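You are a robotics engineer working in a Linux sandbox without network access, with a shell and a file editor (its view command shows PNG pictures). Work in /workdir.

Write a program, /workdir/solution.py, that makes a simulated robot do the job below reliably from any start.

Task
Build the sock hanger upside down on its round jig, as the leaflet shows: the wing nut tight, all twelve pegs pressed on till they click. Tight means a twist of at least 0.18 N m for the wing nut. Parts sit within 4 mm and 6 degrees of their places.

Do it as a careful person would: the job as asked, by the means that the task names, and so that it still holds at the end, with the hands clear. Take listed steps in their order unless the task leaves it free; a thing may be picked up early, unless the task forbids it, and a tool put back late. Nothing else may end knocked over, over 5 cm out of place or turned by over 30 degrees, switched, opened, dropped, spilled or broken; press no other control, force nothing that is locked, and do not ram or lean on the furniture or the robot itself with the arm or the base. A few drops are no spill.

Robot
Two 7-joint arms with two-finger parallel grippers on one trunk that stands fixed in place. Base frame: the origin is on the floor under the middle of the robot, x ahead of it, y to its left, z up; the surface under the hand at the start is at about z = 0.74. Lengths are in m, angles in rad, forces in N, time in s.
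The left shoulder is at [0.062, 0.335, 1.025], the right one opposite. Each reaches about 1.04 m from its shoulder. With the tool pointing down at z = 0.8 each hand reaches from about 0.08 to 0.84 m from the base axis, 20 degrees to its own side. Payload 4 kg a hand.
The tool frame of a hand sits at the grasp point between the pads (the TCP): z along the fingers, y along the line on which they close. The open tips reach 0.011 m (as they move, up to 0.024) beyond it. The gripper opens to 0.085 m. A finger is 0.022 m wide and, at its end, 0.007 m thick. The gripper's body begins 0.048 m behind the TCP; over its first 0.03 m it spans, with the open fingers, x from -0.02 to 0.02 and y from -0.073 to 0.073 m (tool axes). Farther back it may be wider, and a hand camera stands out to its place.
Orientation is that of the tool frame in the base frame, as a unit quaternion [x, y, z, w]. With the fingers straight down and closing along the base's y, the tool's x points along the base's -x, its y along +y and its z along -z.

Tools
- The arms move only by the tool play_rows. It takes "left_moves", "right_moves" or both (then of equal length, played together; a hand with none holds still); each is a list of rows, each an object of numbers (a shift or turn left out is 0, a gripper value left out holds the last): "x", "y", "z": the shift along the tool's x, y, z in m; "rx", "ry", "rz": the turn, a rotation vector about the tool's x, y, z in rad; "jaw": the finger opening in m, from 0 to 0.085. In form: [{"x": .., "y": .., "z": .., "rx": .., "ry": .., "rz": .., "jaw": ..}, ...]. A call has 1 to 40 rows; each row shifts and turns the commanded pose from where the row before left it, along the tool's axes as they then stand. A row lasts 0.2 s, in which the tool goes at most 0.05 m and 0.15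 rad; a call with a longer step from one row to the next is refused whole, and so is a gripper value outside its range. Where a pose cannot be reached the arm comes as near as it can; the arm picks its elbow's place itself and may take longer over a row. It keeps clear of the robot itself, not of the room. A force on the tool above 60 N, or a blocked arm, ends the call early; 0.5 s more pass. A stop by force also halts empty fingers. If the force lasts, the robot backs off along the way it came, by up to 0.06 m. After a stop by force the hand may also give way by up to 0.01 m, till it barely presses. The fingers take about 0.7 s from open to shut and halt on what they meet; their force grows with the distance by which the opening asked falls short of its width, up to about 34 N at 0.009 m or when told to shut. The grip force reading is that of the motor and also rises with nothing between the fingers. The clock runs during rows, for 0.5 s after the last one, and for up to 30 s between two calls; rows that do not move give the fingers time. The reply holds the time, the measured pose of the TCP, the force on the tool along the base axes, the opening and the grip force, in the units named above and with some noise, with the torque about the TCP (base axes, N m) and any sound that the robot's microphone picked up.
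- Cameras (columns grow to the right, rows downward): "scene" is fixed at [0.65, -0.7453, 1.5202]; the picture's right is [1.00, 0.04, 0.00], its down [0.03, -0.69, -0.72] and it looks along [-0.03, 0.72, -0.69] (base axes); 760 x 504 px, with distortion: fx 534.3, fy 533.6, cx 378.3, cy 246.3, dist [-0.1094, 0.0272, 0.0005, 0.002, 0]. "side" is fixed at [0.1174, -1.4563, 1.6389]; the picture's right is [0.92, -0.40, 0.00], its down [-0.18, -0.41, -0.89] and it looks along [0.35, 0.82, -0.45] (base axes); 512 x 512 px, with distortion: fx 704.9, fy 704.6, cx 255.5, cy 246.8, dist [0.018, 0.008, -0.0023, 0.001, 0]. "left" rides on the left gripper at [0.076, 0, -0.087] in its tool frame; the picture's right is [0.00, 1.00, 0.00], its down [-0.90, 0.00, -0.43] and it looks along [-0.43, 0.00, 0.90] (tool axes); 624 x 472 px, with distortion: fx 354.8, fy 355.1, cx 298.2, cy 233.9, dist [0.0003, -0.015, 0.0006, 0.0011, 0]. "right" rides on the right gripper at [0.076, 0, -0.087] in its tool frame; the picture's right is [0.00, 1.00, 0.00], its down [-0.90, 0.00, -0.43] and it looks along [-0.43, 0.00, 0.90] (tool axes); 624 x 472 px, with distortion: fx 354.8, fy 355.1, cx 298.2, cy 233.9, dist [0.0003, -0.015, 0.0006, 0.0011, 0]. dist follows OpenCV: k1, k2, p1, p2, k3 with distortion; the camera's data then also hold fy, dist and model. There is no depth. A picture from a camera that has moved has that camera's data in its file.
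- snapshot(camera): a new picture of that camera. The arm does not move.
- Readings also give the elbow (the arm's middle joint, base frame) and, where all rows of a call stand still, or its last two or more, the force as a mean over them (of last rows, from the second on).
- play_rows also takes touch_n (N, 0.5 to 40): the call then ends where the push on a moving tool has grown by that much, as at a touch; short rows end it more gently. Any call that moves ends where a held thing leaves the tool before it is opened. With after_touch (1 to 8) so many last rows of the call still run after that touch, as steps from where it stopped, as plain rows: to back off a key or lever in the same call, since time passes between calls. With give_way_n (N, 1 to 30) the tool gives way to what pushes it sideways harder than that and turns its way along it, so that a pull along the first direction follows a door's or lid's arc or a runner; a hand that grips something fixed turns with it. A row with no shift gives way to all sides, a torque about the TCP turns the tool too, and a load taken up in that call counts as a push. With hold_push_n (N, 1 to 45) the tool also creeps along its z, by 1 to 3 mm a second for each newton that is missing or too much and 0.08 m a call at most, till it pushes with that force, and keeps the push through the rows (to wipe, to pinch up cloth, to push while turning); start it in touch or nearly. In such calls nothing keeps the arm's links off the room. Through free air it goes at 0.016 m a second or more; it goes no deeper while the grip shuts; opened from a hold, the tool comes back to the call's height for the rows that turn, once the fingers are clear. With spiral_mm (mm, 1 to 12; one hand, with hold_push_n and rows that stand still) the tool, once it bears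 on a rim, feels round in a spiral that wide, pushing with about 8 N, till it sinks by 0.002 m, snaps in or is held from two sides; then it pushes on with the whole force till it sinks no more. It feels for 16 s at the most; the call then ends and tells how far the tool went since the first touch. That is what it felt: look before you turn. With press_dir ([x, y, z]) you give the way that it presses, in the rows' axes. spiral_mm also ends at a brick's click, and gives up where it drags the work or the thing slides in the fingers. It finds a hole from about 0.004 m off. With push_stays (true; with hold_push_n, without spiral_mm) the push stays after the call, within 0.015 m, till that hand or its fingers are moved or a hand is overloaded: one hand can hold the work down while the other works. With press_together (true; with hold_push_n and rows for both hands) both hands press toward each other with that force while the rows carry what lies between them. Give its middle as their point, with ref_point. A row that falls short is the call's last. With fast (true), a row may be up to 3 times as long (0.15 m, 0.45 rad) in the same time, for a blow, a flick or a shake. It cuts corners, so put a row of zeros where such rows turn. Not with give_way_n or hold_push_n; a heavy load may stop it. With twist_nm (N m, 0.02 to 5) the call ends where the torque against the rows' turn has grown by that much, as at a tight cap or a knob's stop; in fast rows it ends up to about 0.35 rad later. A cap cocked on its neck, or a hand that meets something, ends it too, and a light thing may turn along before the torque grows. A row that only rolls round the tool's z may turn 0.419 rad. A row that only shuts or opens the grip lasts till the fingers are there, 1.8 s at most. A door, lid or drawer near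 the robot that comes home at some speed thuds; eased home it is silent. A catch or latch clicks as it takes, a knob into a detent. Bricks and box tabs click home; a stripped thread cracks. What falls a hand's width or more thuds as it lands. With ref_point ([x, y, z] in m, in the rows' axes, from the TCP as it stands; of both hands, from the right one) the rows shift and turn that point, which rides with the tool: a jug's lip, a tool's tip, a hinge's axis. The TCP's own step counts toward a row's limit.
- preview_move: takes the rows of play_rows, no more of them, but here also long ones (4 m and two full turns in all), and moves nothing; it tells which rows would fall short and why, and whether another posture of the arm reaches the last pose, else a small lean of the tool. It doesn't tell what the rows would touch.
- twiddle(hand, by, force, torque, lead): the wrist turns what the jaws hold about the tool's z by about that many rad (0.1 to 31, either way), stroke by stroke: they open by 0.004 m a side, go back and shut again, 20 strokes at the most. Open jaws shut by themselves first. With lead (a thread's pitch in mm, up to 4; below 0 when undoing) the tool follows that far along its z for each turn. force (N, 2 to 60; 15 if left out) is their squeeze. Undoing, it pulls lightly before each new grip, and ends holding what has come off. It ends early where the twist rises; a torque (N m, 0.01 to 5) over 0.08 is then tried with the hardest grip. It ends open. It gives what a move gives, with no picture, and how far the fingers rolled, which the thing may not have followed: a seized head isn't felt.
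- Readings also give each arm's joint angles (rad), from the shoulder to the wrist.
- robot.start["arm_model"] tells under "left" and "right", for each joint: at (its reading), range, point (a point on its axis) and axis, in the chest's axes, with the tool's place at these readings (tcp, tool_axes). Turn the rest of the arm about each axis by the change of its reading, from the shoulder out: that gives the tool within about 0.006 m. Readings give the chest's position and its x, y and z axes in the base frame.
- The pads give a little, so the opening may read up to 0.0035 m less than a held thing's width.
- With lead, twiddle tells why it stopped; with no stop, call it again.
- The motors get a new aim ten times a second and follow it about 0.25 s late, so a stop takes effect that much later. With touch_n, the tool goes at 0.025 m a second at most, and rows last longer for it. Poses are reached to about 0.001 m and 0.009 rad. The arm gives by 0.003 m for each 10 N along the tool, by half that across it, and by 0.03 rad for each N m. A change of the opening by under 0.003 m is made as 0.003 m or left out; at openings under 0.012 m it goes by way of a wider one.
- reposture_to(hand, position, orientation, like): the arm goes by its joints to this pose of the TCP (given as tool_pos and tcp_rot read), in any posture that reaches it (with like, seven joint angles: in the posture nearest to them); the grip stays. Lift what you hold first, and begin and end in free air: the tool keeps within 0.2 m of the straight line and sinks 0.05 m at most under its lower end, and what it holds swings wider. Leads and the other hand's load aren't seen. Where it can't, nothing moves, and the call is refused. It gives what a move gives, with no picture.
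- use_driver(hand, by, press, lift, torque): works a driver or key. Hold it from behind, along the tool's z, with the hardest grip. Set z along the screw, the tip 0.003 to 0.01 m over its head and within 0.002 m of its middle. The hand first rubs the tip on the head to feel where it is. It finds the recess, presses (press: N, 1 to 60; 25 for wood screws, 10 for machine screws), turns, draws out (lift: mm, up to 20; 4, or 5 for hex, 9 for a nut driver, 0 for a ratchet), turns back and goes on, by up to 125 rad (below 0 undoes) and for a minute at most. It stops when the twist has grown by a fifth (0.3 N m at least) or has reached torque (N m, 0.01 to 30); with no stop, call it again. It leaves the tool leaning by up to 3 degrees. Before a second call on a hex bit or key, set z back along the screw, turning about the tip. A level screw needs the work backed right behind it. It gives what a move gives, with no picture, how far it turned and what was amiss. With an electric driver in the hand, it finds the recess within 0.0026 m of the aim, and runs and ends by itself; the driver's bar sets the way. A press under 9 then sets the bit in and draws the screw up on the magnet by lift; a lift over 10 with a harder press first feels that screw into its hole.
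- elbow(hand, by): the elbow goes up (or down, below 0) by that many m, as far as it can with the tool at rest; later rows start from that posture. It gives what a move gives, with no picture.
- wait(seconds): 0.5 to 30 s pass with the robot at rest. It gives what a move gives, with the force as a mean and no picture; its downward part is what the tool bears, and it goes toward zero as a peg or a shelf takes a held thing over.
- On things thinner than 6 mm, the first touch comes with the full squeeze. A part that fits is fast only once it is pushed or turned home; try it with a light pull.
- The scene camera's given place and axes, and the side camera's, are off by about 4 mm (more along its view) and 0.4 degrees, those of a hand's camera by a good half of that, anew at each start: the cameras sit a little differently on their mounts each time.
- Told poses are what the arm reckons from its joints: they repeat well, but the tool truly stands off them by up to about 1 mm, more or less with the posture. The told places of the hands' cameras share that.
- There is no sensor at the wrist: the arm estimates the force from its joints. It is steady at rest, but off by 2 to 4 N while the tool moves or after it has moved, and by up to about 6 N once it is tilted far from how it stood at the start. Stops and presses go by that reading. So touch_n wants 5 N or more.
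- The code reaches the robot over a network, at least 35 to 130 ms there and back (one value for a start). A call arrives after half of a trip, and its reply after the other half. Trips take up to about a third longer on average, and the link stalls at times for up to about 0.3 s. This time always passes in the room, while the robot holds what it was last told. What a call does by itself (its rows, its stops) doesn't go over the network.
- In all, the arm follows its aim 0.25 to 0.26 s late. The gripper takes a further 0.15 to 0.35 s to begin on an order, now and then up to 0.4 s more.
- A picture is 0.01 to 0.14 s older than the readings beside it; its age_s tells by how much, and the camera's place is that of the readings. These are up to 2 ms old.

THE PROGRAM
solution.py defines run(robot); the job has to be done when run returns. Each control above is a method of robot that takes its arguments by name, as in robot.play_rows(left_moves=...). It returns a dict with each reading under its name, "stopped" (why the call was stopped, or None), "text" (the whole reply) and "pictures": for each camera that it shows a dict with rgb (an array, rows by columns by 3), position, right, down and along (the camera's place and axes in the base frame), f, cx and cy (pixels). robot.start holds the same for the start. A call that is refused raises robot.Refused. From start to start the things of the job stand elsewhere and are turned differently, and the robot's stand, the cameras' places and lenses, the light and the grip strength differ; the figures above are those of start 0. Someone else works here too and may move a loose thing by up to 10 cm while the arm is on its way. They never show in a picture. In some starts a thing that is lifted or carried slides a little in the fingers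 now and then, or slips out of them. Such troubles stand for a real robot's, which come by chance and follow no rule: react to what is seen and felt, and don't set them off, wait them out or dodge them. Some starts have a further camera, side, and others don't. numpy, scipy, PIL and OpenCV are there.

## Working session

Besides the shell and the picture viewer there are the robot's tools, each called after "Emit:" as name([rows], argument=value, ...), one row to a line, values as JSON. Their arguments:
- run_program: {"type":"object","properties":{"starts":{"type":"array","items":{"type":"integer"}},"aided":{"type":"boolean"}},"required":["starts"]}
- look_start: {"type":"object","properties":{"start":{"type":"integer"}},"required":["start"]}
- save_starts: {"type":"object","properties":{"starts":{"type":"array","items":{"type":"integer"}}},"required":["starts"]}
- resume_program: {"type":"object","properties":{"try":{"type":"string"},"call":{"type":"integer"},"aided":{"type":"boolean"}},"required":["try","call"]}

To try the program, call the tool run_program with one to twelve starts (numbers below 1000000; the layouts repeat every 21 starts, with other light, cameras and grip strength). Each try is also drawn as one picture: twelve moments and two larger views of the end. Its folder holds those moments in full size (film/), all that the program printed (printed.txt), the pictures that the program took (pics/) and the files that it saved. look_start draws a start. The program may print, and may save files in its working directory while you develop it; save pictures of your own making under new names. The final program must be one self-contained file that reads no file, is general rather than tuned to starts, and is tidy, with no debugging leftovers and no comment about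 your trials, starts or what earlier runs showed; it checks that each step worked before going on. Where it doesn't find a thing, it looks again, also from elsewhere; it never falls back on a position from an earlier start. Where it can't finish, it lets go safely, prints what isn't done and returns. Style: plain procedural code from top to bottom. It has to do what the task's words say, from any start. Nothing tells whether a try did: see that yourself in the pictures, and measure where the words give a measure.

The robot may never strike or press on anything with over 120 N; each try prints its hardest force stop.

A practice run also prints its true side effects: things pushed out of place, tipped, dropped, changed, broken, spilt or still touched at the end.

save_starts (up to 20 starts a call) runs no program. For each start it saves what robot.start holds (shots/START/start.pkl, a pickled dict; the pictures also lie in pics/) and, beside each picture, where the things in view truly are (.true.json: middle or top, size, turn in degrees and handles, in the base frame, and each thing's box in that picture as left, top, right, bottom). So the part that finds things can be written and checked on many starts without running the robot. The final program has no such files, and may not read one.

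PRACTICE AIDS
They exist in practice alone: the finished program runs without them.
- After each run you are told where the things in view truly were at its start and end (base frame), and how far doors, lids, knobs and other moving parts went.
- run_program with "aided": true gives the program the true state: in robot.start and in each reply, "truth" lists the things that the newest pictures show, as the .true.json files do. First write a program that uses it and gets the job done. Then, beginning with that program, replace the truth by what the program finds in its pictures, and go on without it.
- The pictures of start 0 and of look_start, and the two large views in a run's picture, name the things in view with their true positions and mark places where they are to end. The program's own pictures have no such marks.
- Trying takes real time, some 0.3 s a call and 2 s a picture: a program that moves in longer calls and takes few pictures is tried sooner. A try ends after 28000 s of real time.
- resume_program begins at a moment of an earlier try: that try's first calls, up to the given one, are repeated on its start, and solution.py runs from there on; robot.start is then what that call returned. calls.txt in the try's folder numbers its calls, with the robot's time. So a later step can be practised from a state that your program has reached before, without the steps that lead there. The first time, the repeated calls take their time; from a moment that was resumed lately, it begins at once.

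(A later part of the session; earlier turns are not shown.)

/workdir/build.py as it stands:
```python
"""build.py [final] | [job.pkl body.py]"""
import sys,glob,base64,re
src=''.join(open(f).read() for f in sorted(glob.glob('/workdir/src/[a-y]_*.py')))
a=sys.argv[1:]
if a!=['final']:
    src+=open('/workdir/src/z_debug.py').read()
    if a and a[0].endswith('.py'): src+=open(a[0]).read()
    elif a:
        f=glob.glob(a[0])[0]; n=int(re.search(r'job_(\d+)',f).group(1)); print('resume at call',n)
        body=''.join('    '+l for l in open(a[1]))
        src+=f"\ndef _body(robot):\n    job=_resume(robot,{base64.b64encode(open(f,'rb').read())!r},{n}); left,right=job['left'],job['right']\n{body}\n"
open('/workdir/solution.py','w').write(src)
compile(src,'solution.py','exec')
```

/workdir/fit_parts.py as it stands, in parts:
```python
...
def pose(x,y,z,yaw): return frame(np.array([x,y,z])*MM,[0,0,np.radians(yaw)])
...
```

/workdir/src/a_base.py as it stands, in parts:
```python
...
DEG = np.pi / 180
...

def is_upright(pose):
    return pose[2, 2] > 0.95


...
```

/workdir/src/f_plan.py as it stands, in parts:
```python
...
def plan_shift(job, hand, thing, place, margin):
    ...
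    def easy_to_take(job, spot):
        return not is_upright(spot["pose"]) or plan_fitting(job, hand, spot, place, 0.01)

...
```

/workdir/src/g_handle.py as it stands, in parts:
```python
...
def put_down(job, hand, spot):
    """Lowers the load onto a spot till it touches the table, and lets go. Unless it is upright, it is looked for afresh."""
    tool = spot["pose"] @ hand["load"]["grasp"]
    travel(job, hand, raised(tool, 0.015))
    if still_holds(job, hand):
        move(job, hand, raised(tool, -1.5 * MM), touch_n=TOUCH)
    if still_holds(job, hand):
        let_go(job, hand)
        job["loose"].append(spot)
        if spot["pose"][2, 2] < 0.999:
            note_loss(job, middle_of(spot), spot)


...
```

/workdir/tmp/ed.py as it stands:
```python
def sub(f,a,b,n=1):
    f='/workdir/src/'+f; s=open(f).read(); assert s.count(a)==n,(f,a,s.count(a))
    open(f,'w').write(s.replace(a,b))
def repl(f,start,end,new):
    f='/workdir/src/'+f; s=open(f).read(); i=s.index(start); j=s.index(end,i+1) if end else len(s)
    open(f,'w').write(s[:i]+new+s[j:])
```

```bash
cd /workdir && python - <<'EOF'
exec(open('tmp/ed.py').read())
sub('a_base.py','''def is_upright(pose):
    return pose[2, 2] > 0.95''','''def is_upright(pose, within=18 * DEG):
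    return pose[2, 2] > np.cos(within)''')
sub('f_plan.py','return not is_upright(spot["pose"]) or plan_fitting','return not is_upright(spot["pose"], 2 * DEG) or plan_fitting')
sub('g_handle.py','if spot["pose"][2, 2] < 0.999:','if not is_upright(spot["pose"], 2 * DEG):')
EOF
(timeout 500 python tmp/t28.py n 30 1 > tmp/o_n.txt 2>&1 &) ; timeout 500 python tmp/t28.py a 30 1 > tmp/o_a.txt 2>&1; cat tmp/o_n.txt | awk '!/fit [0-9]s$/'; echo; cat tmp/o_a.txt | awk '!/fit [0-9]s$/'
```

```text
[(10, 'U fit'), (8, 'S fit'), (5, 'fit'), (4, 'L U fit'), (1, 'S! fit'), (1, 'D U fit'), (1, 'D S fit')]
```

```bash
cd /workdir && cat tmp/o_a.txt | head; (timeout 100 python -c "
import faulthandler,sys; faulthandler.dump_traceback_later(60)
sys.argv=['x','a','6','1']; exec(open('tmp/t28.py').read())" 2>&1 | tail -30) & (timeout 100 python tmp/t28.py c 20 1 | awk '!/fit [0-9]s$/'); wait
```

```text
0 [891.  89. 748. 113. -90.] r228  L U fit 0s
1 [683.  95. 823. 175.   0.] r120 jig fit 0s
2 [ 925.  334.  741. -165.    0.] r366  S fit 0s
3 [704. 229. 741. -57.   0.] r186  fit 0s
4 [682. 381. 741. -64.   0.] r328  fit 0s
5 [618. 159. 748. 114. -90.] r235  U fit 0s
6 [592. 158. 748.  95.  90.] r239  U fit 0s
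7 [ 795.  278.  748. -132.  -90.] r241  L U fit 0s
8 [635. 204. 748.  71. -90.] r267  U fit 0s
9 [618. 116. 741.  93.   0.] r192  S fit 0s
0 [891.  89. 748. 113. -90.] r228  L U fit 1s
1 [683.  95. 823. 175.   0.] r120 jig fit 0s
2 [ 925.  334.  741. -165.    0.] r366  S fit 0s
3 [704. 229. 741. -57.   0.] r186  fit 0s
4 [682. 381. 741. -64.   0.] r328  fit 0s
5 [618. 159. 748. 114. -90.] r235  U fit 0s
[(3, 'fit'), (1, 'U fit'), (1, 'S fit'), (1, 'L U fit')]
7 [ 659. -133.  741.   73.    0.] r135  NONE 1s
[ 659. -133.  741.   73.    0.] r135  NONE 1s
[(13, 'fit'), (3, 'S fit'), (2, 'D fit'), (1, 'NONE'), (1, 'D D fit')]
```

```bash
cd /workdir; pgrep -af python | head; tail -5 tmp/o_a.txt; wc -l tmp/o_a.txt; grep -n "is_upright" src/*.py
```

```text
26 [493. 375. 741. -26.   0.] r376  fit 0s
27 [620. 149. 741. -11.   0.] r138  S! fit 0s
28 [649. 208. 748. 139. -90.] r259  U fit 0s
29 [ 656.  177.  741. -129.    0.] r148  S fit 0s
[(10, 'U fit'), (8, 'S fit'), (5, 'fit'), (4, 'L U fit'), (1, 'S! fit'), (1, 'D U fit'), (1, 'D S fit')]
31 tmp/o_a.txt
src/a_base.py:71:def is_upright(pose, within=18 * DEG):
src/c_vision.py:169:    if len(body["marks"]) > 2 and is_upright(pose):
src/c_vision.py:194:    period = part["period"] if is_upright(rest) else 2 * np.pi
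src/c_vision.py:216:    elif part is PEG and is_upright(rest):
src/e_find.py:129:        if (share < (0.4 if part is PEG and is_upright(pose) else GOOD_FIT)
src/f_plan.py:108:    for hold in fitting_grasps(part) if is_upright(thing["pose"]) else ():
src/f_plan.py:166:        return not is_upright(spot["pose"], 2 * DEG) or plan_fitting(job, hand, spot, place, 0.01)
src/f_plan.py:173:    if is_upright(thing["pose"]):
src/g_handle.py:59:        if not is_upright(spot["pose"], 2 * DEG):
src/z_debug.py:63:def _loose(job): return [(t['part']['name'][0] + ('' if is_upright(t['pose']) else '/%d' % (np.arccos(t['pose'][2, 2]) / DEG)), *np.round(np.r_[middle_of(t)[:2] / MM, bottom_of(t) / MM, p6(t['pose'])[3]]).astype(int).tolist(), round(float(t['share']), 2)) for t in job['loose']]
```

```bash
cd /workdir && cat tmp/o_n.txt
```

```text
0 [ 855. -147.  753.  113.  108.] r226  L U S fit 3s
1 [ 622. -100.  823.  175.    0.] r120 jig fit 0s
2 [ 869. -326.  749. -164.   87.] r364  L U S fit 4s
3 [ 738. -178.  741.  -57.    0.] r185  fit 0s
4 [ 709. -326.  741.  -64.    0.] r326  S fit 2s
5 [ 805. -157.  741.  -70.    0.] r196  S fit 1s
6 [ 829. -190.  749. -128.   87.] r228  L U S fit 3s
7 [ 867. -145.  741.  174.    0.] r230  S fit 1s
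8 [ 819. -366.  741. -122.    0.] r388  S fit 2s
9 [796.  16. 835.  23. 108.] r111 jig L U S fit 6s
10 [ 580. -216.  763.  114.  108.] r235  D D D D D D 12s
[ 580. -216.  763.  114.  108.] r235  D D D D D D 12s
11 [ 584. -220.  759.   94.   87.] r239  NONE 5s
[ 584. -220.  759.   94.   87.] r239  NONE 5s
12 [ 765. -235.  753. -132.  108.] r240  L U S fit 22s
13 [ 774. -139.  741.  136.    0.] r163  S fit 1s
14 [ 763. -237.  741.  -57.    0.] r248  S fit 1s
15 [ 651. -241.  759.  132.   87.] r236  NONE 2s
[ 651. -241.  759.  132.   87.] r236  NONE 2s
16 [601.  -7. 823. 113.   0.] r87 jig fit 0s
17 [ 806. -197.  753. -170.  108.] r222  L U S fit 35s
18 [824. -28. 823.  -8.   0.] r139 jig S fit 1s
19 [ 755. -223.  749. -177.   87.] r224  L U S fit 4s
20 [ 684. -154.  749.    7.   87.] r163  L! U S fit 4s
21 [806.   9. 831. -13.  87.] r116 jig U S fit 1s
22 [ 801. -259.  741. -139.    0.] r282  S fit 1s
23 [588. -80. 831.  58.  87.] r126 jig L U S fit 3s
24 [ 577. -248.  759.   51.   87.] r274  NONE 5s
[ 577. -248.  759.   51.   87.] r274  NONE 5s
25 [ 627. -140.  741.   63.    0.] r153  D S fit 5s
26 [ 812. -293.  749.  -22.   87.] r325  U S fit 2s
27 [567. -15. 835.  34. 108.] r119 jig L U S fit 5s
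28 [ 756. -273.  749.   13.   87.] r290  L U S fit 3s
29 [ 769. -138.  749.    8.   87.] r168  L U fit 5s
[(10, 'L U S fit'), (8, 'S fit'), (3, 'fit'), (3, 'NONE'), (2, 'U S fit'), (1, 'L! U S fit'), (1, 'L U fit'), (1, 'D S fit'), (1, 'D D D D D D')]
```

```bash
cd /workdir && python build.py && cp -r src tmp/src_025
```

```text
(no output)
```

Emit:
run_program(starts=[1,8,10,15,18,21,28,30,32,33,34,35])

```text
start 1: the program ran to its end; ended at 1873 s after 797 calls; force stops 0; side effects: none; picture: runs/025_start1/film.png
truly, at the start (base frame, m): hanger arm middle [0.53, 0.277, 0.75], turned 83.0 degrees; hanger arm middle [0.592, 0.237, 0.75], turned 93.0 degrees; hanger arm middle [0.631, 0.308, 0.75], turned 84.0 degrees; hanger arm middle [0.688, 0.231, 0.75], turned 87.0 degrees; hanger arm middle [0.723, 0.25, 0.75], turned 89.0 degrees; hanger arm middle [0.778, 0.25, 0.75], turned 89.0 degrees; hub cover middle [0.759, -0.192, 0.744], turned -67.0 degrees; hanger peg middle [0.555, -0.218, 0.784], turned -90.0 degrees; hanger peg middle [0.555, -0.266, 0.784], turned -90.0 degrees; hanger peg middle [0.555, -0.314, 0.784], turned -90.0 degrees; hanger peg middle [0.555, -0.362, 0.784], turned -90.0 degrees; hanger peg middle [0.61, -0.218, 0.784], turned -90.0 degrees; hanger peg middle [0.61, -0.266, 0.784], turned -90.0 degrees; hanger peg middle [0.61, -0.314, 0.784], turned -90.0 degrees; hanger peg middle [0.61, -0.362, 0.784], turned -90.0 degrees; hanger peg middle [0.665, -0.218, 0.784], turned -90.0 degrees
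truly, at the end (base frame, m): hanger arm middle [0.757, 0.041, 0.833], turned 29.0 degrees; hanger arm middle [0.615, 0.046, 0.833], turned 148.0 degrees; hanger arm middle [0.756, -0.04, 0.833], turned -31.0 degrees; hanger arm middle [0.688, 0.084, 0.833], turned 88.0 degrees; hanger arm middle [0.613, -0.037, 0.833], turned -152.0 degrees; hanger arm middle [0.682, -0.079, 0.833], turned -92.0 degrees; hub cover middle [0.685, 0.002, 0.838], turned 19.0 degrees; hanger peg middle [0.577, -0.058, 0.746], turned -118.0 degrees; hanger peg middle [0.682, -0.082, 0.868], turned -92.0 degrees; hanger peg middle [0.69, 0.139, 0.868], turned -91.0 degrees; hanger peg middle [0.68, -0.134, 0.868], turned 88.0 degrees; hanger peg middle [0.688, 0.086, 0.868], turned -91.0 degrees; hanger peg middle [0.614, 0.047, 0.868], turned -32.0 degrees; hanger peg middle [0.805, 0.068, 0.868], turned -151.0 degrees; hanger peg middle [0.569, 0.075, 0.868], turned -32.0 degrees; hanger peg middle [0.759, 0.043, 0.869], turned 29.0 degrees
loss 119; loss 415; loss 688; loss 767; AssertionError: dev limit

start 8: the program ran to its end; ended at 1172 s after 587 calls; force stops 0; side effects: none; picture: runs/025_start8/film.png
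truly, at the start (base frame, m): hanger arm middle [0.535, 0.233, 0.75], turned 93.0 degrees; hanger arm middle [0.581, 0.279, 0.75], turned 89.0 degrees; hanger arm middle [0.638, 0.25, 0.75], turned 90.0 degrees; hanger arm middle [0.684, 0.248, 0.75], turned 99.0 degrees; hanger arm middle [0.856, 0.159, 0.75], turned 109.0 degrees; hanger arm middle [0.758, 0.259, 0.75], turned 89.0 degrees; hub cover middle [0.819, -0.248, 0.744], turned -72.0 degrees; hanger peg middle [0.555, -0.218, 0.784], turned -90.0 degrees; hanger peg middle [0.555, -0.266, 0.784], turned -90.0 degrees; hanger peg middle [0.555, -0.314, 0.784], turned -90.0 degrees; hanger peg middle [0.555, -0.362, 0.784], turned -90.0 degrees; hanger peg middle [0.61, -0.218, 0.784], turned -90.0 degrees; hanger peg middle [0.61, -0.266, 0.784], turned -90.0 degrees; hanger peg middle [0.61, -0.314, 0.784], turned -90.0 degrees; hanger peg middle [0.61, -0.362, 0.784], turned -90.0 degrees; hanger peg middle [0.665, -0.218, 0.784], turned -90.0 degrees
truly, at the end (base frame, m): hanger arm middle [0.755, -0.043, 0.833], turned -32.0 degrees; hanger arm middle [0.759, 0.038, 0.833], turned 26.0 degrees; hanger arm middle [0.613, -0.037, 0.833], turned -153.0 degrees; hanger arm middle [0.689, 0.083, 0.833], turned 88.0 degrees; hanger arm middle [0.682, -0.081, 0.833], turned -93.0 degrees; hanger arm middle [0.617, 0.045, 0.833], turned 147.0 degrees; hub cover middle [0.685, 0.001, 0.838], turned -19.0 degrees; hanger peg middle [0.757, -0.044, 0.868], turned 147.0 degrees; hanger peg middle [0.565, -0.062, 0.868], turned -152.0 degrees; hanger peg middle [0.691, 0.137, 0.868], turned 88.0 degrees; hanger peg middle [0.679, -0.135, 0.868], turned 86.0 degrees; hanger peg middle [0.689, 0.085,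 0.868], turned -91.0 degrees; hanger peg middle [0.682, -0.083, 0.868], turned -93.0 degrees; hanger peg middle [0.808, 0.062, 0.868], turned -153.0 degrees; hanger peg middle [0.571, 0.074, 0.868], turned -32.0 degrees; hanger peg middle [0.761, 0.039, 0.868], turned -153.0 degrees
loss 365; loss 512; loss 532; loss 549;

start 10: the program ran to its end; ended at 1129 s after 613 calls; force stops 0; side effects: none; picture: runs/025_start10/film.png
truly, at the start (base frame, m): hanger arm middle [0.512, 0.281, 0.75], turned 97.0 degrees; hanger arm middle [0.584, 0.262, 0.75], turned 81.0 degrees; hanger arm middle [0.637, 0.308, 0.75], turned 94.0 degrees; hanger arm middle [0.685, 0.314, 0.75], turned 87.0 degrees; hanger arm middle [0.811, 0.203, 0.75], turned 88.0 degrees; hanger arm middle [0.752, 0.328, 0.75], turned 92.0 degrees; hub cover middle [0.846, -0.107, 0.744], turned -73.0 degrees; hanger peg middle [0.555, -0.218, 0.784], turned -90.0 degrees; hanger peg middle [0.555, -0.266, 0.784], turned -90.0 degrees; hanger peg middle [0.555, -0.314, 0.784], turned -90.0 degrees; hanger peg middle [0.555, -0.362, 0.784], turned -90.0 degrees; hanger peg middle [0.61, -0.218, 0.784], turned -90.0 degrees; hanger peg middle [0.61, -0.266, 0.784], turned -90.0 degrees; hanger peg middle [0.61, -0.314, 0.784], turned -90.0 degrees; hanger peg middle [0.61, -0.362, 0.784], turned -90.0 degrees; hanger peg middle [0.665, -0.218, 0.784], turned -90.0 degrees
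truly, at the end (base frame, m): hanger arm middle [0.686, 0.083, 0.833], turned 90.0 degrees; hanger arm middle [0.755, -0.042, 0.833], turned -32.0 degrees; hanger arm middle [0.758, 0.04, 0.833], turned 28.0 degrees; hanger arm middle [0.683, -0.081, 0.833], turned -92.0 degrees; hanger arm middle [0.616, 0.043, 0.833], turned 149.0 degrees; hanger arm middle [0.614, -0.039, 0.833], turned -150.0 degrees; hub cover middle [0.685, 0.0, 0.838], turned -76.0 degrees; hanger peg middle [0.686, 0.085, 0.868], turned -88.0 degrees; hanger peg middle [0.613, -0.04, 0.868], turned -151.0 degrees; hanger peg middle [0.686, 0.137, 0.868], turned 90.0 degrees; hanger peg middle [0.567, -0.066, 0.868], turned 30.0 degrees; hanger peg middle [0.757, -0.043, 0.868], turned 148.0 degrees; hanger peg middle [0.614, 0.044, 0.868], turned -31.0 degrees; hanger peg middle [0.801, -0.071, 0.868], turned 147.0 degrees; hanger peg middle [0.569, 0.071, 0.868], turned -30.0 degrees; hanger peg middle [0.76, 0.041, 0.868], turned 29.0 degrees
loss 148;

start 15: the program ran to its end; ended at 1612 s after 348 calls; force stops 0; side effects: sd arm2 on the floor; picture: runs/025_start15/film.png
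truly, at the start (base frame, m): hanger arm middle [0.514, 0.293, 0.75], turned 95.0 degrees; hanger arm middle [0.578, 0.218, 0.75], turned 79.0 degrees; hanger arm middle [0.627, 0.262, 0.75], turned 94.0 degrees; hanger arm middle [0.666, 0.241, 0.75], turned 88.0 degrees; hanger arm middle [0.731, 0.251, 0.75], turned 86.0 degrees; hanger arm middle [0.767, 0.257, 0.75], turned 91.0 degrees; hub cover middle [0.859, -0.24, 0.744], turned -87.0 degrees; hanger peg middle [0.555, -0.218, 0.784], turned -90.0 degrees; hanger peg middle [0.555, -0.266, 0.784], turned -90.0 degrees; hanger peg middle [0.555, -0.314, 0.784], turned -90.0 degrees; hanger peg middle [0.555, -0.362, 0.784], turned -90.0 degrees; hanger peg middle [0.61, -0.218, 0.784], turned -90.0 degrees; hanger peg middle [0.61, -0.266, 0.784], turned -90.0 degrees; hanger peg middle [0.61, -0.314, 0.784], turned -90.0 degrees; hanger peg middle [0.61, -0.362, 0.784], turned -90.0 degrees; hanger peg middle [0.665, -0.218, 0.784], turned -90.0 degrees
truly, at the end (base frame, m): hanger arm middle [0.755, -0.04, 0.832], turned -30.0 degrees; hanger arm middle [0.323, -0.173, 0.007], turned 130.0 degrees; hanger arm middle [0.615, 0.043, 0.832], turned 149.0 degrees; hanger arm middle [0.686, 0.082, 0.832], turned 90.0 degrees; hanger arm middle [0.614, -0.04, 0.832], turned -150.0 degrees; hanger arm middle [0.756, 0.042, 0.832], turned 30.0 degrees; hub cover middle [0.859, -0.24, 0.744], turned -87.0 degrees; hanger peg middle [0.555, -0.218, 0.784], turned -90.0 degrees; hanger peg middle [0.555, -0.266, 0.784], turned -90.0 degrees; hanger peg middle [0.555, -0.314, 0.784], turned -90.0 degrees; hanger peg middle [0.555, -0.362, 0.784], turned -90.0 degrees; hanger peg middle [0.61, -0.218, 0.784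], turned -90.0 degrees; hanger peg middle [0.61, -0.266, 0.784], turned -90.0 degrees; hanger peg middle [0.61, -0.314, 0.784], turned -90.0 degrees; hanger peg middle [0.61, -0.362, 0.784], turned -90.0 degrees; hanger peg middle [0.665, -0.218, 0.784], turned -90.0 degrees
loss 46; loss 221; loss 312; AssertionError: dev limit

start 18: the program ran to its end; ended at 969 s after 556 calls; force stops 0; side effects: none; picture: runs/025_start18/film.png
truly, at the start (base frame, m): hanger arm middle [0.529, 0.298, 0.75], turned 84.0 degrees; hanger arm middle [0.584, 0.292, 0.75], turned 90.0 degrees; hanger arm middle [0.621, 0.295, 0.75], turned 94.0 degrees; hanger arm middle [0.675, 0.243, 0.75], turned 83.0 degrees; hanger arm middle [0.723, 0.246, 0.75], turned 91.0 degrees; hanger arm middle [0.768, 0.252, 0.75], turned 91.0 degrees; hub cover middle [0.801, -0.237, 0.744], turned -90.0 degrees; hanger peg middle [0.555, -0.218, 0.784], turned -90.0 degrees; hanger peg middle [0.555, -0.266, 0.784], turned -90.0 degrees; hanger peg middle [0.555, -0.314, 0.784], turned -90.0 degrees; hanger peg middle [0.555, -0.362, 0.784], turned -90.0 degrees; hanger peg middle [0.61, -0.218, 0.784], turned -90.0 degrees; hanger peg middle [0.61, -0.266, 0.784], turned -90.0 degrees; hanger peg middle [0.61, -0.314, 0.784], turned -90.0 degrees; hanger peg middle [0.61, -0.362, 0.784], turned -90.0 degrees; hanger peg middle [0.665, -0.218, 0.784], turned -90.0 degrees
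truly, at the end (base frame, m): hanger arm middle [0.684, -0.081, 0.833], turned -91.0 degrees; hanger arm middle [0.756, 0.04, 0.833], turned 29.0 degrees; hanger arm middle [0.755, -0.041, 0.833], turned -31.0 degrees; hanger arm middle [0.684, 0.082, 0.833], turned 91.0 degrees; hanger arm middle [0.614, -0.041, 0.833], turned -150.0 degrees; hanger arm middle [0.613, 0.04, 0.833], turned 151.0 degrees; hub cover middle [0.684, 0.0, 0.838], turned -63.0 degrees; hanger peg middle [0.684, 0.084, 0.868], turned -89.0 degrees; hanger peg middle [0.612, -0.042, 0.868], turned -149.0 degrees; hanger peg middle [0.683, 0.136, 0.868], turned 91.0 degrees; hanger peg middle [0.567, -0.068, 0.868], turned 31.0 degrees; hanger peg middle [0.756, -0.042, 0.868], turned 149.0 degrees; hanger peg middle [0.611, 0.041, 0.868], turned 151.0 degrees; hanger peg middle [0.801, -0.068, 0.868], turned 149.0 degrees; hanger peg middle [0.565, 0.066, 0.868], turned -29.0 degrees; hanger peg middle [0.758, 0.042, 0.869], turned -151.0 degrees

start 21: the program ran to its end; ended at 1697 s after 757 calls; force stops 0; side effects: none; picture: runs/025_start21/film.png
truly, at the start (base frame, m): hanger arm middle [0.512, 0.276, 0.75], turned 88.0 degrees; hanger arm middle [0.566, 0.163, 0.75], turned 110.0 degrees; hanger arm middle [0.628, 0.294, 0.75], turned 83.0 degrees; hanger arm middle [0.686, 0.257, 0.75], turned 86.0 degrees; hanger arm middle [0.844, 0.207, 0.75], turned 98.0 degrees; hanger arm middle [0.788, 0.227, 0.75], turned 87.0 degrees; hub cover middle [0.765, -0.194, 0.744], turned -100.0 degrees; hanger peg middle [0.555, -0.218, 0.784], turned -90.0 degrees; hanger peg middle [0.555, -0.266, 0.784], turned -90.0 degrees; hanger peg middle [0.555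, -0.314, 0.784], turned -90.0 degrees; hanger peg middle [0.555, -0.362, 0.784], turned -90.0 degrees; hanger peg middle [0.61, -0.218, 0.784], turned -90.0 degrees; hanger peg middle [0.61, -0.266, 0.784], turned -90.0 degrees; hanger peg middle [0.61, -0.314, 0.784], turned -90.0 degrees; hanger peg middle [0.61, -0.362, 0.784], turned -90.0 degrees; hanger peg middle [0.665, -0.218, 0.784], turned -90.0 degrees
truly, at the end (base frame, m): hanger arm middle [0.756, -0.039, 0.833], turned -29.0 degrees; hanger arm middle [0.613, 0.043, 0.833], turned 150.0 degrees; hanger arm middle [0.612, -0.039, 0.833], turned -151.0 degrees; hanger arm middle [0.684, 0.083, 0.833], turned 90.0 degrees; hanger arm middle [0.684, -0.08, 0.833], turned -90.0 degrees; hanger arm middle [0.756, 0.041, 0.833], turned 29.0 degrees; hub cover middle [0.683, 0.002, 0.838], turned -13.0 degrees; hanger peg middle [0.684, 0.085, 0.868], turned -89.0 degrees; hanger peg middle [0.611, -0.04, 0.868], turned -150.0 degrees; hanger peg middle [0.803, -0.066, 0.868], turned -30.0 degrees; hanger peg middle [0.684, -0.134, 0.868], turned 90.0 degrees; hanger peg middle [0.757, -0.04, 0.868], turned -30.0 degrees; hanger peg middle [0.611, 0.044, 0.868], turned 150.0 degrees; hanger peg middle [0.565, -0.065, 0.868], turned -151.0 degrees; hanger peg middle [0.684, 0.137, 0.868], turned -90.0 degrees; hanger peg middle [0.758, 0.042, 0.868], turned -151.0 degrees
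loss 38; loss 115; loss 150; loss 504; loss 545; loss 611; loss 656; loss 687; loss 712;

start 28: the program ran to its end; ended at 1340 s after 656 calls; force stops 0; side effects: none; picture: runs/025_start28/film.png
truly, at the start (base frame, m): hanger arm middle [0.518, 0.2, 0.75], turned 96.0 degrees; hanger arm middle [0.587, 0.227, 0.75], turned 90.0 degrees; hanger arm middle [0.633, 0.304, 0.75], turned 98.0 degrees; hanger arm middle [0.69, 0.199, 0.75], turned 87.0 degrees; hanger arm middle [0.732, 0.205, 0.75], turned 93.0 degrees; hanger arm middle [0.843, 0.28, 0.75], turned 96.0 degrees; hub cover middle [0.75, -0.22, 0.744], turned -110.0 degrees; hanger peg middle [0.555, -0.218, 0.784], turned -90.0 degrees; hanger peg middle [0.555, -0.266, 0.784], turned -90.0 degrees; hanger peg middle [0.555, -0.314, 0.784], turned -90.0 degrees; hanger peg middle [0.555, -0.362, 0.784], turned -90.0 degrees; hanger peg middle [0.61, -0.218, 0.784], turned -90.0 degrees; hanger peg middle [0.61, -0.266, 0.784], turned -90.0 degrees; hanger peg middle [0.61, -0.314, 0.784], turned -90.0 degrees; hanger peg middle [0.61, -0.362, 0.784], turned -90.0 degrees; hanger peg middle [0.665, -0.218, 0.784], turned -90.0 degrees
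truly, at the end (base frame, m): hanger arm middle [0.756, -0.042, 0.833], turned -31.0 degrees; hanger arm middle [0.614, -0.04, 0.833], turned -151.0 degrees; hanger arm middle [0.759, 0.039, 0.833], turned 27.0 degrees; hanger arm middle [0.616, 0.043, 0.833], turned 149.0 degrees; hanger arm middle [0.687, 0.082, 0.833], turned 89.0 degrees; hanger arm middle [0.685, -0.081, 0.833], turned -90.0 degrees; hub cover middle [0.686, 0.001, 0.838], turned -27.0 degrees; hanger peg middle [0.757, -0.043, 0.868], turned 148.0 degrees; hanger peg middle [0.613, -0.041, 0.868], turned -151.0 degrees; hanger peg middle [0.802, -0.07, 0.868], turned -33.0 degrees; hanger peg middle [0.567, -0.066, 0.868], turned -151.0 degrees; hanger peg middle [0.687, 0.084, 0.868], turned -90.0 degrees; hanger peg middle [0.685, -0.083, 0.868], turned 90.0 degrees; hanger peg middle [0.687, 0.136, 0.868], turned 89.0 degrees; hanger peg middle [0.569, 0.07, 0.868], turned 150.0 degrees; hanger peg middle [0.761, 0.04, 0.868], turned 27.0 degrees
loss 22; loss 135; loss 543; loss 566;

start 30: the program ran to its end; ended at 1139 s after 641 calls; force stops 0; side effects: none; picture: runs/025_start30/film.png
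truly, at the start (base frame, m): hanger arm middle [0.524, 0.225, 0.75], turned 82.0 degrees; hanger arm middle [0.581, 0.253, 0.75], turned 100.0 degrees; hanger arm middle [0.631, 0.256, 0.75], turned 84.0 degrees; hanger arm middle [0.685, 0.302, 0.75], turned 95.0 degrees; hanger arm middle [0.833, 0.213, 0.75], turned 88.0 degrees; hanger arm middle [0.914, 0.219, 0.75], turned 109.0 degrees; hub cover middle [0.746, -0.212, 0.744], turned -94.0 degrees; hanger peg middle [0.555, -0.218, 0.784], turned -90.0 degrees; hanger peg middle [0.555, -0.266, 0.784], turned -90.0 degrees; hanger peg middle [0.555, -0.314, 0.784], turned -90.0 degrees; hanger peg middle [0.555, -0.362, 0.784], turned -90.0 degrees; hanger peg middle [0.61, -0.218, 0.784], turned -90.0 degrees; hanger peg middle [0.61, -0.266, 0.784], turned -90.0 degrees; hanger peg middle [0.61, -0.314, 0.784], turned -90.0 degrees; hanger peg middle [0.61, -0.362, 0.784], turned -90.0 degrees; hanger peg middle [0.665, -0.218, 0.784], turned -90.0 degrees
truly, at the end (base frame, m): hanger arm middle [0.756, -0.039, 0.833], turned -30.0 degrees; hanger arm middle [0.615, -0.041, 0.833], turned -149.0 degrees; hanger arm middle [0.685, 0.083, 0.833], turned 90.0 degrees; hanger arm middle [0.756, 0.043, 0.833], turned 30.0 degrees; hanger arm middle [0.684, -0.08, 0.833], turned -91.0 degrees; hanger arm middle [0.614, 0.043, 0.833], turned 150.0 degrees; hub cover middle [0.685, 0.002, 0.838], turned -10.0 degrees; hanger peg middle [0.685, 0.085, 0.868], turned -89.0 degrees; hanger peg middle [0.613, -0.042, 0.868], turned -149.0 degrees; hanger peg middle [0.685, 0.138, 0.868], turned -90.0 degrees; hanger peg middle [0.568, -0.068, 0.868], turned 32.0 degrees; hanger peg middle [0.758, -0.04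, 0.868], turned 149.0 degrees; hanger peg middle [0.613, 0.044, 0.868], turned 150.0 degrees; hanger peg middle [0.804, -0.067, 0.869], turned -32.0 degrees; hanger peg middle [0.568, 0.07, 0.868], turned 150.0 degrees; hanger peg middle [0.759, 0.044, 0.868], turned 30.0 degrees

start 32: the program ran to its end; ended at 1136 s after 599 calls; force stops 0; side effects: none; picture: runs/025_start32/film.png
truly, at the start (base frame, m): hanger arm middle [0.524, 0.251, 0.75], turned 83.0 degrees; hanger arm middle [0.579, 0.256, 0.75], turned 96.0 degrees; hanger arm middle [0.636, 0.216, 0.75], turned 85.0 degrees; hanger arm middle [0.684, 0.273, 0.75], turned 92.0 degrees; hanger arm middle [0.726, 0.254, 0.75], turned 82.0 degrees; hanger arm middle [0.836, 0.307, 0.75], turned 55.0 degrees; hub cover middle [0.783, -0.205, 0.744], turned -118.0 degrees; hanger peg middle [0.555, -0.218, 0.784], turned -90.0 degrees; hanger peg middle [0.555, -0.266, 0.784], turned -90.0 degrees; hanger peg middle [0.555, -0.314, 0.784], turned -90.0 degrees; hanger peg middle [0.555, -0.362, 0.784], turned -90.0 degrees; hanger peg middle [0.61, -0.218, 0.784], turned -90.0 degrees; hanger peg middle [0.61, -0.266, 0.784], turned -90.0 degrees; hanger peg middle [0.61, -0.314, 0.784], turned -90.0 degrees; hanger peg middle [0.61, -0.362, 0.784], turned -90.0 degrees; hanger peg middle [0.665, -0.218, 0.784], turned -90.0 degrees
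truly, at the end (base frame, m): hanger arm middle [0.756, -0.039, 0.833], turned -30.0 degrees; hanger arm middle [0.758, 0.041, 0.833], turned 27.0 degrees; hanger arm middle [0.687, 0.084, 0.833], turned 89.0 degrees; hanger arm middle [0.616, 0.046, 0.833], turned 148.0 degrees; hanger arm middle [0.614, -0.037, 0.833], turned -151.0 degrees; hanger arm middle [0.683, -0.08, 0.833], turned -91.0 degrees; hub cover middle [0.685, 0.002, 0.838], turned -63.0 degrees; hanger peg middle [0.757, -0.04, 0.868], turned 149.0 degrees; hanger peg middle [0.612, -0.038, 0.868], turned -150.0 degrees; hanger peg middle [0.688, 0.138, 0.868], turned -90.0 degrees; hanger peg middle [0.566, -0.064, 0.868], turned 30.0 degrees; hanger peg middle [0.687, 0.086, 0.868], turned -90.0 degrees; hanger peg middle [0.683, -0.081, 0.868], turned 88.0 degrees; hanger peg middle [0.802, -0.067, 0.868], turned 148.0 degrees; hanger peg middle [0.57, 0.075, 0.868], turned 148.0 degrees; hanger peg middle [0.759, 0.042, 0.868], turned 27.0 degrees
loss 132;

start 33: the program ran to its end; ended at 936 s after 555 calls; force stops 0; side effects: none; picture: runs/025_start33/film.png
truly, at the start (base frame, m): hanger arm middle [0.522, 0.28, 0.75], turned 91.0 degrees; hanger arm middle [0.57, 0.233, 0.75], turned 79.0 degrees; hanger arm middle [0.627, 0.244, 0.75], turned 88.0 degrees; hanger arm middle [0.674, 0.235, 0.75], turned 79.0 degrees; hanger arm middle [0.831, 0.179, 0.75], turned 74.0 degrees; hanger arm middle [0.75, 0.278, 0.75], turned 64.0 degrees; hub cover middle [0.873, -0.161, 0.744], turned -80.0 degrees; hanger peg middle [0.555, -0.218, 0.784], turned -90.0 degrees; hanger peg middle [0.555, -0.266, 0.784], turned -90.0 degrees; hanger peg middle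 [0.555, -0.314, 0.784], turned -90.0 degrees; hanger peg middle [0.555, -0.362, 0.784], turned -90.0 degrees; hanger peg middle [0.61, -0.218, 0.784], turned -90.0 degrees; hanger peg middle [0.61, -0.266, 0.784], turned -90.0 degrees; hanger peg middle [0.61, -0.314, 0.784], turned -90.0 degrees; hanger peg middle [0.61, -0.362, 0.784], turned -90.0 degrees; hanger peg middle [0.665, -0.218, 0.784], turned -90.0 degrees
truly, at the end (base frame, m): hanger arm middle [0.681, -0.082, 0.833], turned -93.0 degrees; hanger arm middle [0.753, -0.045, 0.833], turned -33.0 degrees; hanger arm middle [0.612, -0.037, 0.833], turned -153.0 degrees; hanger arm middle [0.689, 0.082, 0.833], turned 87.0 degrees; hanger arm middle [0.617, 0.045, 0.833], turned 147.0 degrees; hanger arm middle [0.758, 0.038, 0.833], turned 27.0 degrees; hub cover middle [0.684, 0.0, 0.838], turned -94.0 degrees; hanger peg middle [0.755, -0.046, 0.868], turned 146.0 degrees; hanger peg middle [0.611, -0.038, 0.868], turned -154.0 degrees; hanger peg middle [0.798, -0.075, 0.868], turned 146.0 degrees; hanger peg middle [0.563, -0.061, 0.868], turned 27.0 degrees; hanger peg middle [0.689, 0.084, 0.868], turned -92.0 degrees; hanger peg middle [0.681, -0.084, 0.868], turned -93.0 degrees; hanger peg middle [0.692, 0.136, 0.868], turned -91.0 degrees; hanger peg middle [0.678, -0.136, 0.868], turned 86.0 degrees; hanger peg middle [0.76, 0.039, 0.868], turned 27.0 degrees

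start 34: the program ran to its end; ended at 1064 s after 596 calls; force stops 0; side effects: none; picture: runs/025_start34/film.png
truly, at the start (base frame, m): hanger arm middle [0.512, 0.324, 0.75], turned 93.0 degrees; hanger arm middle [0.581, 0.2, 0.75], turned 79.0 degrees; hanger arm middle [0.637, 0.212, 0.75], turned 86.0 degrees; hanger arm middle [0.687, 0.241, 0.75], turned 96.0 degrees; hanger arm middle [0.732, 0.228, 0.75], turned 97.0 degrees; hanger arm middle [0.82, 0.202, 0.75], turned 76.0 degrees; hub cover middle [0.753, -0.165, 0.744], turned -89.0 degrees; hanger peg middle [0.555, -0.218, 0.784], turned -90.0 degrees; hanger peg middle [0.555, -0.266, 0.784], turned -90.0 degrees; hanger peg middle [0.555, -0.314, 0.784], turned -90.0 degrees; hanger peg middle [0.555, -0.362, 0.784], turned -90.0 degrees; hanger peg middle [0.61, -0.218, 0.784], turned -90.0 degrees; hanger peg middle [0.61, -0.266, 0.784], turned -90.0 degrees; hanger peg middle [0.61, -0.314, 0.784], turned -90.0 degrees; hanger peg middle [0.61, -0.362, 0.784], turned -90.0 degrees; hanger peg middle [0.665, -0.218, 0.784], turned -90.0 degrees
truly, at the end (base frame, m): hanger arm middle [0.756, -0.044, 0.833], turned -31.0 degrees; hanger arm middle [0.614, -0.04, 0.833], turned -151.0 degrees; hanger arm middle [0.688, 0.081, 0.833], turned 89.0 degrees; hanger arm middle [0.758, 0.038, 0.833], turned 28.0 degrees; hanger arm middle [0.616, 0.042, 0.833], turned 148.0 degrees; hanger arm middle [0.684, -0.083, 0.833], turned -91.0 degrees; hub cover middle [0.687, 0.0, 0.838], turned -155.0 degrees; hanger peg middle [0.757, -0.045, 0.868], turned 148.0 degrees; hanger peg middle [0.613, -0.041, 0.868], turned -151.0 degrees; hanger peg middle [0.802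, -0.072, 0.868], turned 147.0 degrees; hanger peg middle [0.567, -0.067, 0.868], turned -151.0 degrees; hanger peg middle [0.688, 0.083, 0.868], turned -91.0 degrees; hanger peg middle [0.684, -0.085, 0.868], turned 89.0 degrees; hanger peg middle [0.689, 0.135, 0.869], turned 90.0 degrees; hanger peg middle [0.57, 0.071, 0.868], turned -31.0 degrees; hanger peg middle [0.76, 0.039, 0.868], turned -152.0 degrees

start 35: the program ran to its end; ended at 1554 s after 759 calls; force stops 0; side effects: none; picture: runs/025_start35/film.png
truly, at the start (base frame, m): hanger arm middle [0.542, 0.323, 0.75], turned 88.0 degrees; hanger arm middle [0.582, 0.169, 0.75], turned 101.0 degrees; hanger arm middle [0.609, 0.32, 0.75], turned 71.0 degrees; hanger arm middle [0.683, 0.252, 0.75], turned 96.0 degrees; hanger arm middle [0.862, 0.148, 0.75], turned 59.0 degrees; hanger arm middle [0.742, 0.255, 0.75], turned 107.0 degrees; hub cover middle [0.766, -0.198, 0.744], turned -98.0 degrees; hanger peg middle [0.555, -0.218, 0.784], turned -90.0 degrees; hanger peg middle [0.555, -0.266, 0.784], turned -90.0 degrees; hanger peg middle [0.555, -0.314, 0.784], turned -90.0 degrees; hanger peg middle [0.555, -0.362, 0.784], turned -90.0 degrees; hanger peg middle [0.61, -0.218, 0.784], turned -90.0 degrees; hanger peg middle [0.61, -0.266, 0.784], turned -90.0 degrees; hanger peg middle [0.61, -0.314, 0.784], turned -90.0 degrees; hanger peg middle [0.61, -0.362, 0.784], turned -90.0 degrees; hanger peg middle [0.665, -0.218, 0.784], turned -90.0 degrees
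truly, at the end (base frame, m): hanger arm middle [0.756, 0.044, 0.833], turned 31.0 degrees; hanger arm middle [0.614, -0.039, 0.833], turned -150.0 degrees; hanger arm middle [0.757, -0.037, 0.833], turned -29.0 degrees; hanger arm middle [0.615, 0.044, 0.833], turned 150.0 degrees; hanger arm middle [0.685, -0.079, 0.833], turned -91.0 degrees; hanger arm middle [0.686, 0.084, 0.833], turned 90.0 degrees; hub cover middle [0.685, 0.002, 0.838], turned -12.0 degrees; hanger peg middle [0.685, 0.086, 0.868], turned -89.0 degrees; hanger peg middle [0.613, -0.039, 0.868], turned -150.0 degrees; hanger peg middle [0.805, -0.063, 0.868], turned 150.0 degrees; hanger peg middle [0.568, 0.071, 0.868], turned -30.0 degrees; hanger peg middle [0.759, -0.038, 0.868], turned 151.0 degrees; hanger peg middle [0.613, 0.045, 0.868], turned 150.0 degrees; hanger peg middle [0.567, -0.066, 0.868], turned 30.0 degrees; hanger peg middle [0.684, -0.133, 0.868], turned 90.0 degrees; hanger peg middle [0.758, 0.045, 0.868], turned 31.0 degrees
loss 28; loss 137; loss 137; loss 614; loss 723;
```

```bash
cd /workdir && python sm.py 025; cat ev.py lg.py mv.py
```

```text
025_start1 W2714 ok18 snaps11/12 skew 1.9 2.6 1.8 2.2 2.3 2.1 > 0.1 0.6 0.5 1.4 1. 0.  | put@113:arm LOSS@119(pick_up arm ) hunt@125 put@181:nut heard@415:thud LOSS@415(line_up peg) unlined@417 hunt@423 nosnap@660:8.5 LOSS@688(let_go) hunt@694 LOSS@767(let_go) hunt@773 CRASH AssertionError: dev limit
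025_start10 W1794 ok19 snaps12/19 skew -1.3 -1. -2.6 1.1 1. 1. > -1.3 -1.4 -1. 0.5 0.9 0.7 | put@111:arm drag@142 LOSS@148(drag cover) hunt@154 put@177:nut nosnap@469:8.5 nosnap@474:8.6 nosnap@479:8.3 nosnap@484:8.3 nosnap@489:8.2 nosnap@494:8.3 nosnap@499:8.2
025_start15 W2711 ok5 snaps0/0 skew  | heard@46:thud LOSS@46(line_up arm) heard@47:thud unlined@48 hunt@54 put@201:arm LOSS@221(let_go) hunt@227 LOSS@312(let_go) hunt@318 CRASH AssertionError: dev limit
025_start18 W1537 ok19 snaps12/12 skew  0.7 0.6 -0.3 0.3 -1.6 2.8 > 0.2 0.2 -0.4 0.1 -1. 1.2 | put@113:arm put@167:nut
025_start21 W2458 ok19 snaps12/12 skew 1.4 0.4 1.7 1.6 2.6 0.5 > 0.8 -0. 1.1 0.7 0.7 0.8 | LOSS@38(pick_up arm ) hunt@44 put@109:arm LOSS@115(pick_up arm ) hunt@121 put@144:arm LOSS@150(pick_up arm ) hunt@156 put@163:arm put@215:nut heard@504:thud LOSS@504(line_up peg) unlined@506 hunt@512 heard@545:thud LOSS@545(line_up peg) unlined@547 hunt@553 put@607:peg LOSS@611(let_go) hunt@617 put@624:peg LOSS@656(pick_up peg ) hunt@664 put@683:peg LOSS@687(let_go) hunt@693 put@700:peg heard@712:thud LOSS@712(line_up peg) unlined@714 hunt@720 put@733:peg
025_start28 W1986 ok19 snaps12/12 skew 3.7 1.9 3.2 4.1 2.1 3. > 0.6 0.8 0.3 0.5 1.2 0.5 | LOSS@22(pick_up arm ) hunt@28 put@109:arm drag@129 LOSS@135(drag arm) hunt@141 put@148:arm unlined@537 back@537 put@537:peg LOSS@543(pick_up peg ) hunt@549 unlined@560 back@560 put@560:peg LOSS@566(pick_up peg ) hunt@572
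025_start30 W1652 ok19 snaps12/12 skew -1.5 -1.7 0.2 -0.6 0.4 -0.5 > -0.5 0.5 -1. -0.6 -1.3 -0.5 | put@101:arm put@132:arm
025_start32 W1761 ok19 snaps12/13 skew 2.8 1.2 4.9 2.5 2.3 2.2 > 0.6 1.2 0.1 1. 1.1 0.5 | put@99:arm put@126:arm LOSS@132(pick_up arm ) hunt@138 nosnap@508:8.7
025_start33 W1493 ok19 snaps12/12 skew -0.2 -0.6 -0.5 0.9 -0.3 -0.1 > -0.3 -0.6 -0.5 0.7 -0.3 -0.3 | put@116:arm put@172:nut
025_start34 W1602 ok19 snaps12/12 skew 1.7 1.6 2.5 2.8 2.5 1.3 > 0.9 1.3 0.5 0.8 1.3 1.2 | put@93:arm put@120:arm put@174:nut
025_start35 W2269 ok19 snaps12/12 skew -1.5 -5.7 -2.1 -2.2 -3.9 -1.7 > -1. -0.2 -0.8 -0.7 -1. -0.8 | LOSS@28(line_up arm) unlined@30 put@107:arm LOSS@137(pick_up arm ) LOSS@137(pick_up arm ) hunt@143 put@156:arm put@212:nut unlined@608 back@608 put@608:peg LOSS@614(pick_up peg ) hunt@620 put@719:peg LOSS@723(let_go) hunt@729 put@736:peg
025_start8 W1700 ok19 snaps12/12 skew  0.6 0. 1.1 3.2 0.5 -0.4 > -0.5 -0.6 -0.4 0.1 -0.3 -0.8 | put@111:arm heard@365:thud LOSS@365(line_up peg) unlined@367 hunt@373 heard@512:thud LOSS@512(pick_up peg ) hunt@520 put@527:peg LOSS@532(let_go) hunt@538 put@545:peg LOSS@549(let_go) hunt@555 put@562:peg
# ev.py RUN from to : recovery events, very compact
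import sys,re
a,b=int(sys.argv[2]),int(sys.argv[3]); prev=set(); out=[]
for l in open(f'/workdir/runs/{sys.argv[1]}/log.txt'):
    m=re.match(r'\s*(\d+) (.*)',l)
    if not m or not a<=int(m.group(1))<=b: continue
    c,t=m.group(1),m.group(2).strip()
    N=lambda s:[float(x) for x in re.findall(r'-?\d+\.?\d*',s)]
    if t.startswith('loose'):
        it=re.findall(r"\(('.*?)\)",t); odd=[re.sub("[',]",'',i) for i in it if not (i.startswith("'p',") and 748<=N(i)[2]<=753 and abs(abs(N(i)[3])-90)<8)]
        out.append(f'\n{c} loose {len(it)}: '+' | '.join(odd))
    elif t.startswith('>') and re.search('pick_up|put_down|drag|give_back|change|note_loss|push|press_on',t): out.append(('\n'+c+' ' if 'note' not in t else '')+t.split()[1].replace('note_loss','LOSS'))
    elif 'DROP' in t: out.append('\n'+c+' '+re.sub(r'\s+',' ',t))
    elif t.startswith('fit#') and 'held' not in t:
        n=N(t.split('[')[1]); out.append('%s %s (%.0f %.0f %.0f|%.0f %.0f %.0f) s%s;'%(t.split()[0][3:],t.split()[1],*n[:6],t.split()[-1]))
    elif t.startswith('play'):
        n=N(t.split('[')[1]); w=re.search(r' w (\S+)',t).group(1); rows=int(t.split()[2])
        if 'stopped' in t: out.append('STOP(%.0f %.0f %.0f)%s'%(*n[:3],'left' if 'left the tool' in t else ''))
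        if rows==1: out.append('jaw%s(%.0f %.0f %.0f|%.0f %.0f %.0f)'%(w,*n[:6]))
        if 'thud' in t: out.append('thud')
print(' '.join(out))
# lg.py run from to [-f]: compact log
import sys,glob,re
f=glob.glob(f'/workdir/runs/{sys.argv[1]}/log.txt')[0]; a,b=int(sys.argv[2]),int(sys.argv[3])
for l in open(f):
    m=re.match(r'\s*(\d+) ',l)
    if not m or not a<=int(m.group(1))<=b: continue
    if '-f' in sys.argv and 'fit#' in l: continue
    l=re.sub(r' j7 \S+ t \S+ W\d+','',l); l=re.sub(r"[\[\]{}',]",'',l); l=re.sub(r' +',' ',l).strip()
    l=l.replace('play ','').replace('touch_n: ','T').replace('share ','s').replace('wing nut','nut').replace('-0. ','0 ').replace('. ',' ')
    if ' fit#' in l and '-d' not in sys.argv: l=re.sub(r' d .* s',' s',l)
    if '-m' not in sys.argv: l=re.sub(r' Mz \S+','',l)
    print(l[:230])
# mv.py size run:fit|run:vN ... multi-run overlays
exec(open('/workdir/off.py').read())
size=int(sys.argv[1]); ims=[]; C={}
for a in sys.argv[2:]:
    r,a=a.split(':'); T=C.get(r) or C.setdefault(r,trace(r+'/../'+r if 0 else r) if 0 else unp(f'/workdir/runs/{r}/trace.pkl'))
    if a[0]=='v': im=overlay(tview(T,int(a[1:])),[],size=size,whole=True)
    else:
        F=[T['fits'][int(i)] for i in a.split('+')]
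        im=overlay(tview(T,F[0]['views'][0]),[(f['part'],f['out'],f['others']) for f in F],size=size,pad=35)
    im=np.ascontiguousarray(im); cv2.putText(im,r[-2:]+':'+a,(4,14),0,0.5,(255,255,255),1); ims.append(im)
sheet(ims,min(len(ims),max(1,1900//size)),'/workdir/tmp/a.png')
```

```bash
cd /workdir && python lg.py 025_start15 36 56 | head -50; python ev.py 025_start15 46 348; sed -n 44,50p runs/025_start15/calls.txt | cut -c1-600
```

```text
36 l 1 685.2 68.1 849.1 89.5 -4.4 -0.5 F -0.9 0.1 0.7 w 22.1
37 l 3 684.8 69.8 879.2 89.5 -4.5 -0.1 F -1.0 0.4 0.0 w 22.1
37 > is_in_place left arm
38 hub v14 683.7 -0.7 89.7 s 9
38 fit#5 v14 arm 683.9 20 823 89.5 0.6 0 s0.96
38 in place True
38 > fetch left
38 > pick_up left arm
39 l 10 575.6 209.8 817 79.6 -4.8 -0.4 F -0.5 0.0 0.9 w 32.0
40 fit#6 v15 arm 565.5 156.8 740 79.2 0 0 s0.96
41 l 3 576.2 208.2 801.2 79.1 -5.2 0.2 F -0.6 0.5 0.6 w 32.0
42 l 3 574.6 205.2 771.9 79 -4.9 -0.3 F -0.9 -0.6 0.7 w 32.0 T14
43 l 3 574.8 204.5 767.6 79.1 -4.8 0.4 F -1.8 0.6 1.3 w 32.0
44 l 1 574.7 204.5 767.6 79.1 -4.9 0.5 F -1.8 0.6 1.3 w 13.3
45 l 9 574.3 204.6 892.6 79.5 -4.8 -0.4 F -0.8 -0.3 -0.6 w 13.3
45 > line_up left arm
46 l 22 587 140.9 894.9 113.7 -3 0.6 F 0.0 -0.3 0.4 w 0.0 stopped in row 6 (left hand): the held thing left the tool; the commanded pose is now the measured one heard: thud
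46 > note_loss
46 > let_go left
47 l 1 586.8 140.6 894.7 113.7 -3 0.6 F 0.1 -0.4 0.4 w 32.0 heard: thud
48 l 3 586.8 142.6 925.4 113.7 -3 0.6 F -0.4 -0.2 0.0 w 32.0
48 lined False
48 > fetch left
48 > hunt left arm
49 l 15 497.8 96.3 878.5 160.3 -22.1 -25 F -0.3 -0.3 -0.1 w 84.7
51 l 9 562.7 149.7 908.2 160.5 -5.1 -0.1 F -0.7 0.2 0.1 w 84.7
53 l 9 547.1 233.5 879 160.1 -21.8 24.8 F -0.6 -0.4 0.0 w 84.7
54 scan v16 arm True missing 1 W164
55 l 11 598.9 -21.8 931.7 152 -22.3 -24.8 F -1.0 -0.4 -0.4 w 84.7
STOP(587 141 895)left thud LOSS jaw32.0(587 141 895|114 -3 1) thud 
138 loose 4: a 513 292 740 95 0.99 | a 625 261 740 94 1.0 | a 730 250 740 86 0.99 | a 766 255 740 91 0.96 
138 pick_up #7 v61 (726 189 740|86 0 0) s0.76; jaw12.9(730 237 768|86 -5 -0) jaw22.1(626 -33 849|-150 -4 0) #18 v66 (666 -10 823|-150 1 0) s0.89; 
156 pick_up #19 v67 (630 200 740|94 0 0) s0.94; jaw12.9(627 249 768|94 -5 -0) jaw32.0(626 36 848|149 -4 -0) #25 v73 (666 10 823|149 0 0) s1.00; 
176 pick_up #26 v74 (518 232 740|94 0 -0) s0.87; jaw13.3(515 277 768|94 15 0) jaw32.0(742 -32 850|-30 15 0) #31 v79 (701 -10 823|-30 1 -0) s0.89; 
194 pick_up #32 v80 (766 194 740|90 -0 -0) s0.91; jaw13.3(766 250 767|91 -30 0) 
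201 put_down jaw25.5(724 316 766|90 -30 0) 
205 pick_up #33 v81 (723 261 740|90 0 0) s0.93; jaw12.9(723 307 768|90 15 0) jaw32.0(742 34 848|29 15 -0) #43 v85 (702 10 823|29 0 -0) s0.85; LOSS 
311 loose 0:  
311 change_hands LOSS
44 84.9 s play_rows
45 87.2 s play_rows
46 89.1 s play_rows
47 90.3 s play_rows
48 91.5 s play_rows
49 95.8 s play_rows
50 95.9 s snapshot
```

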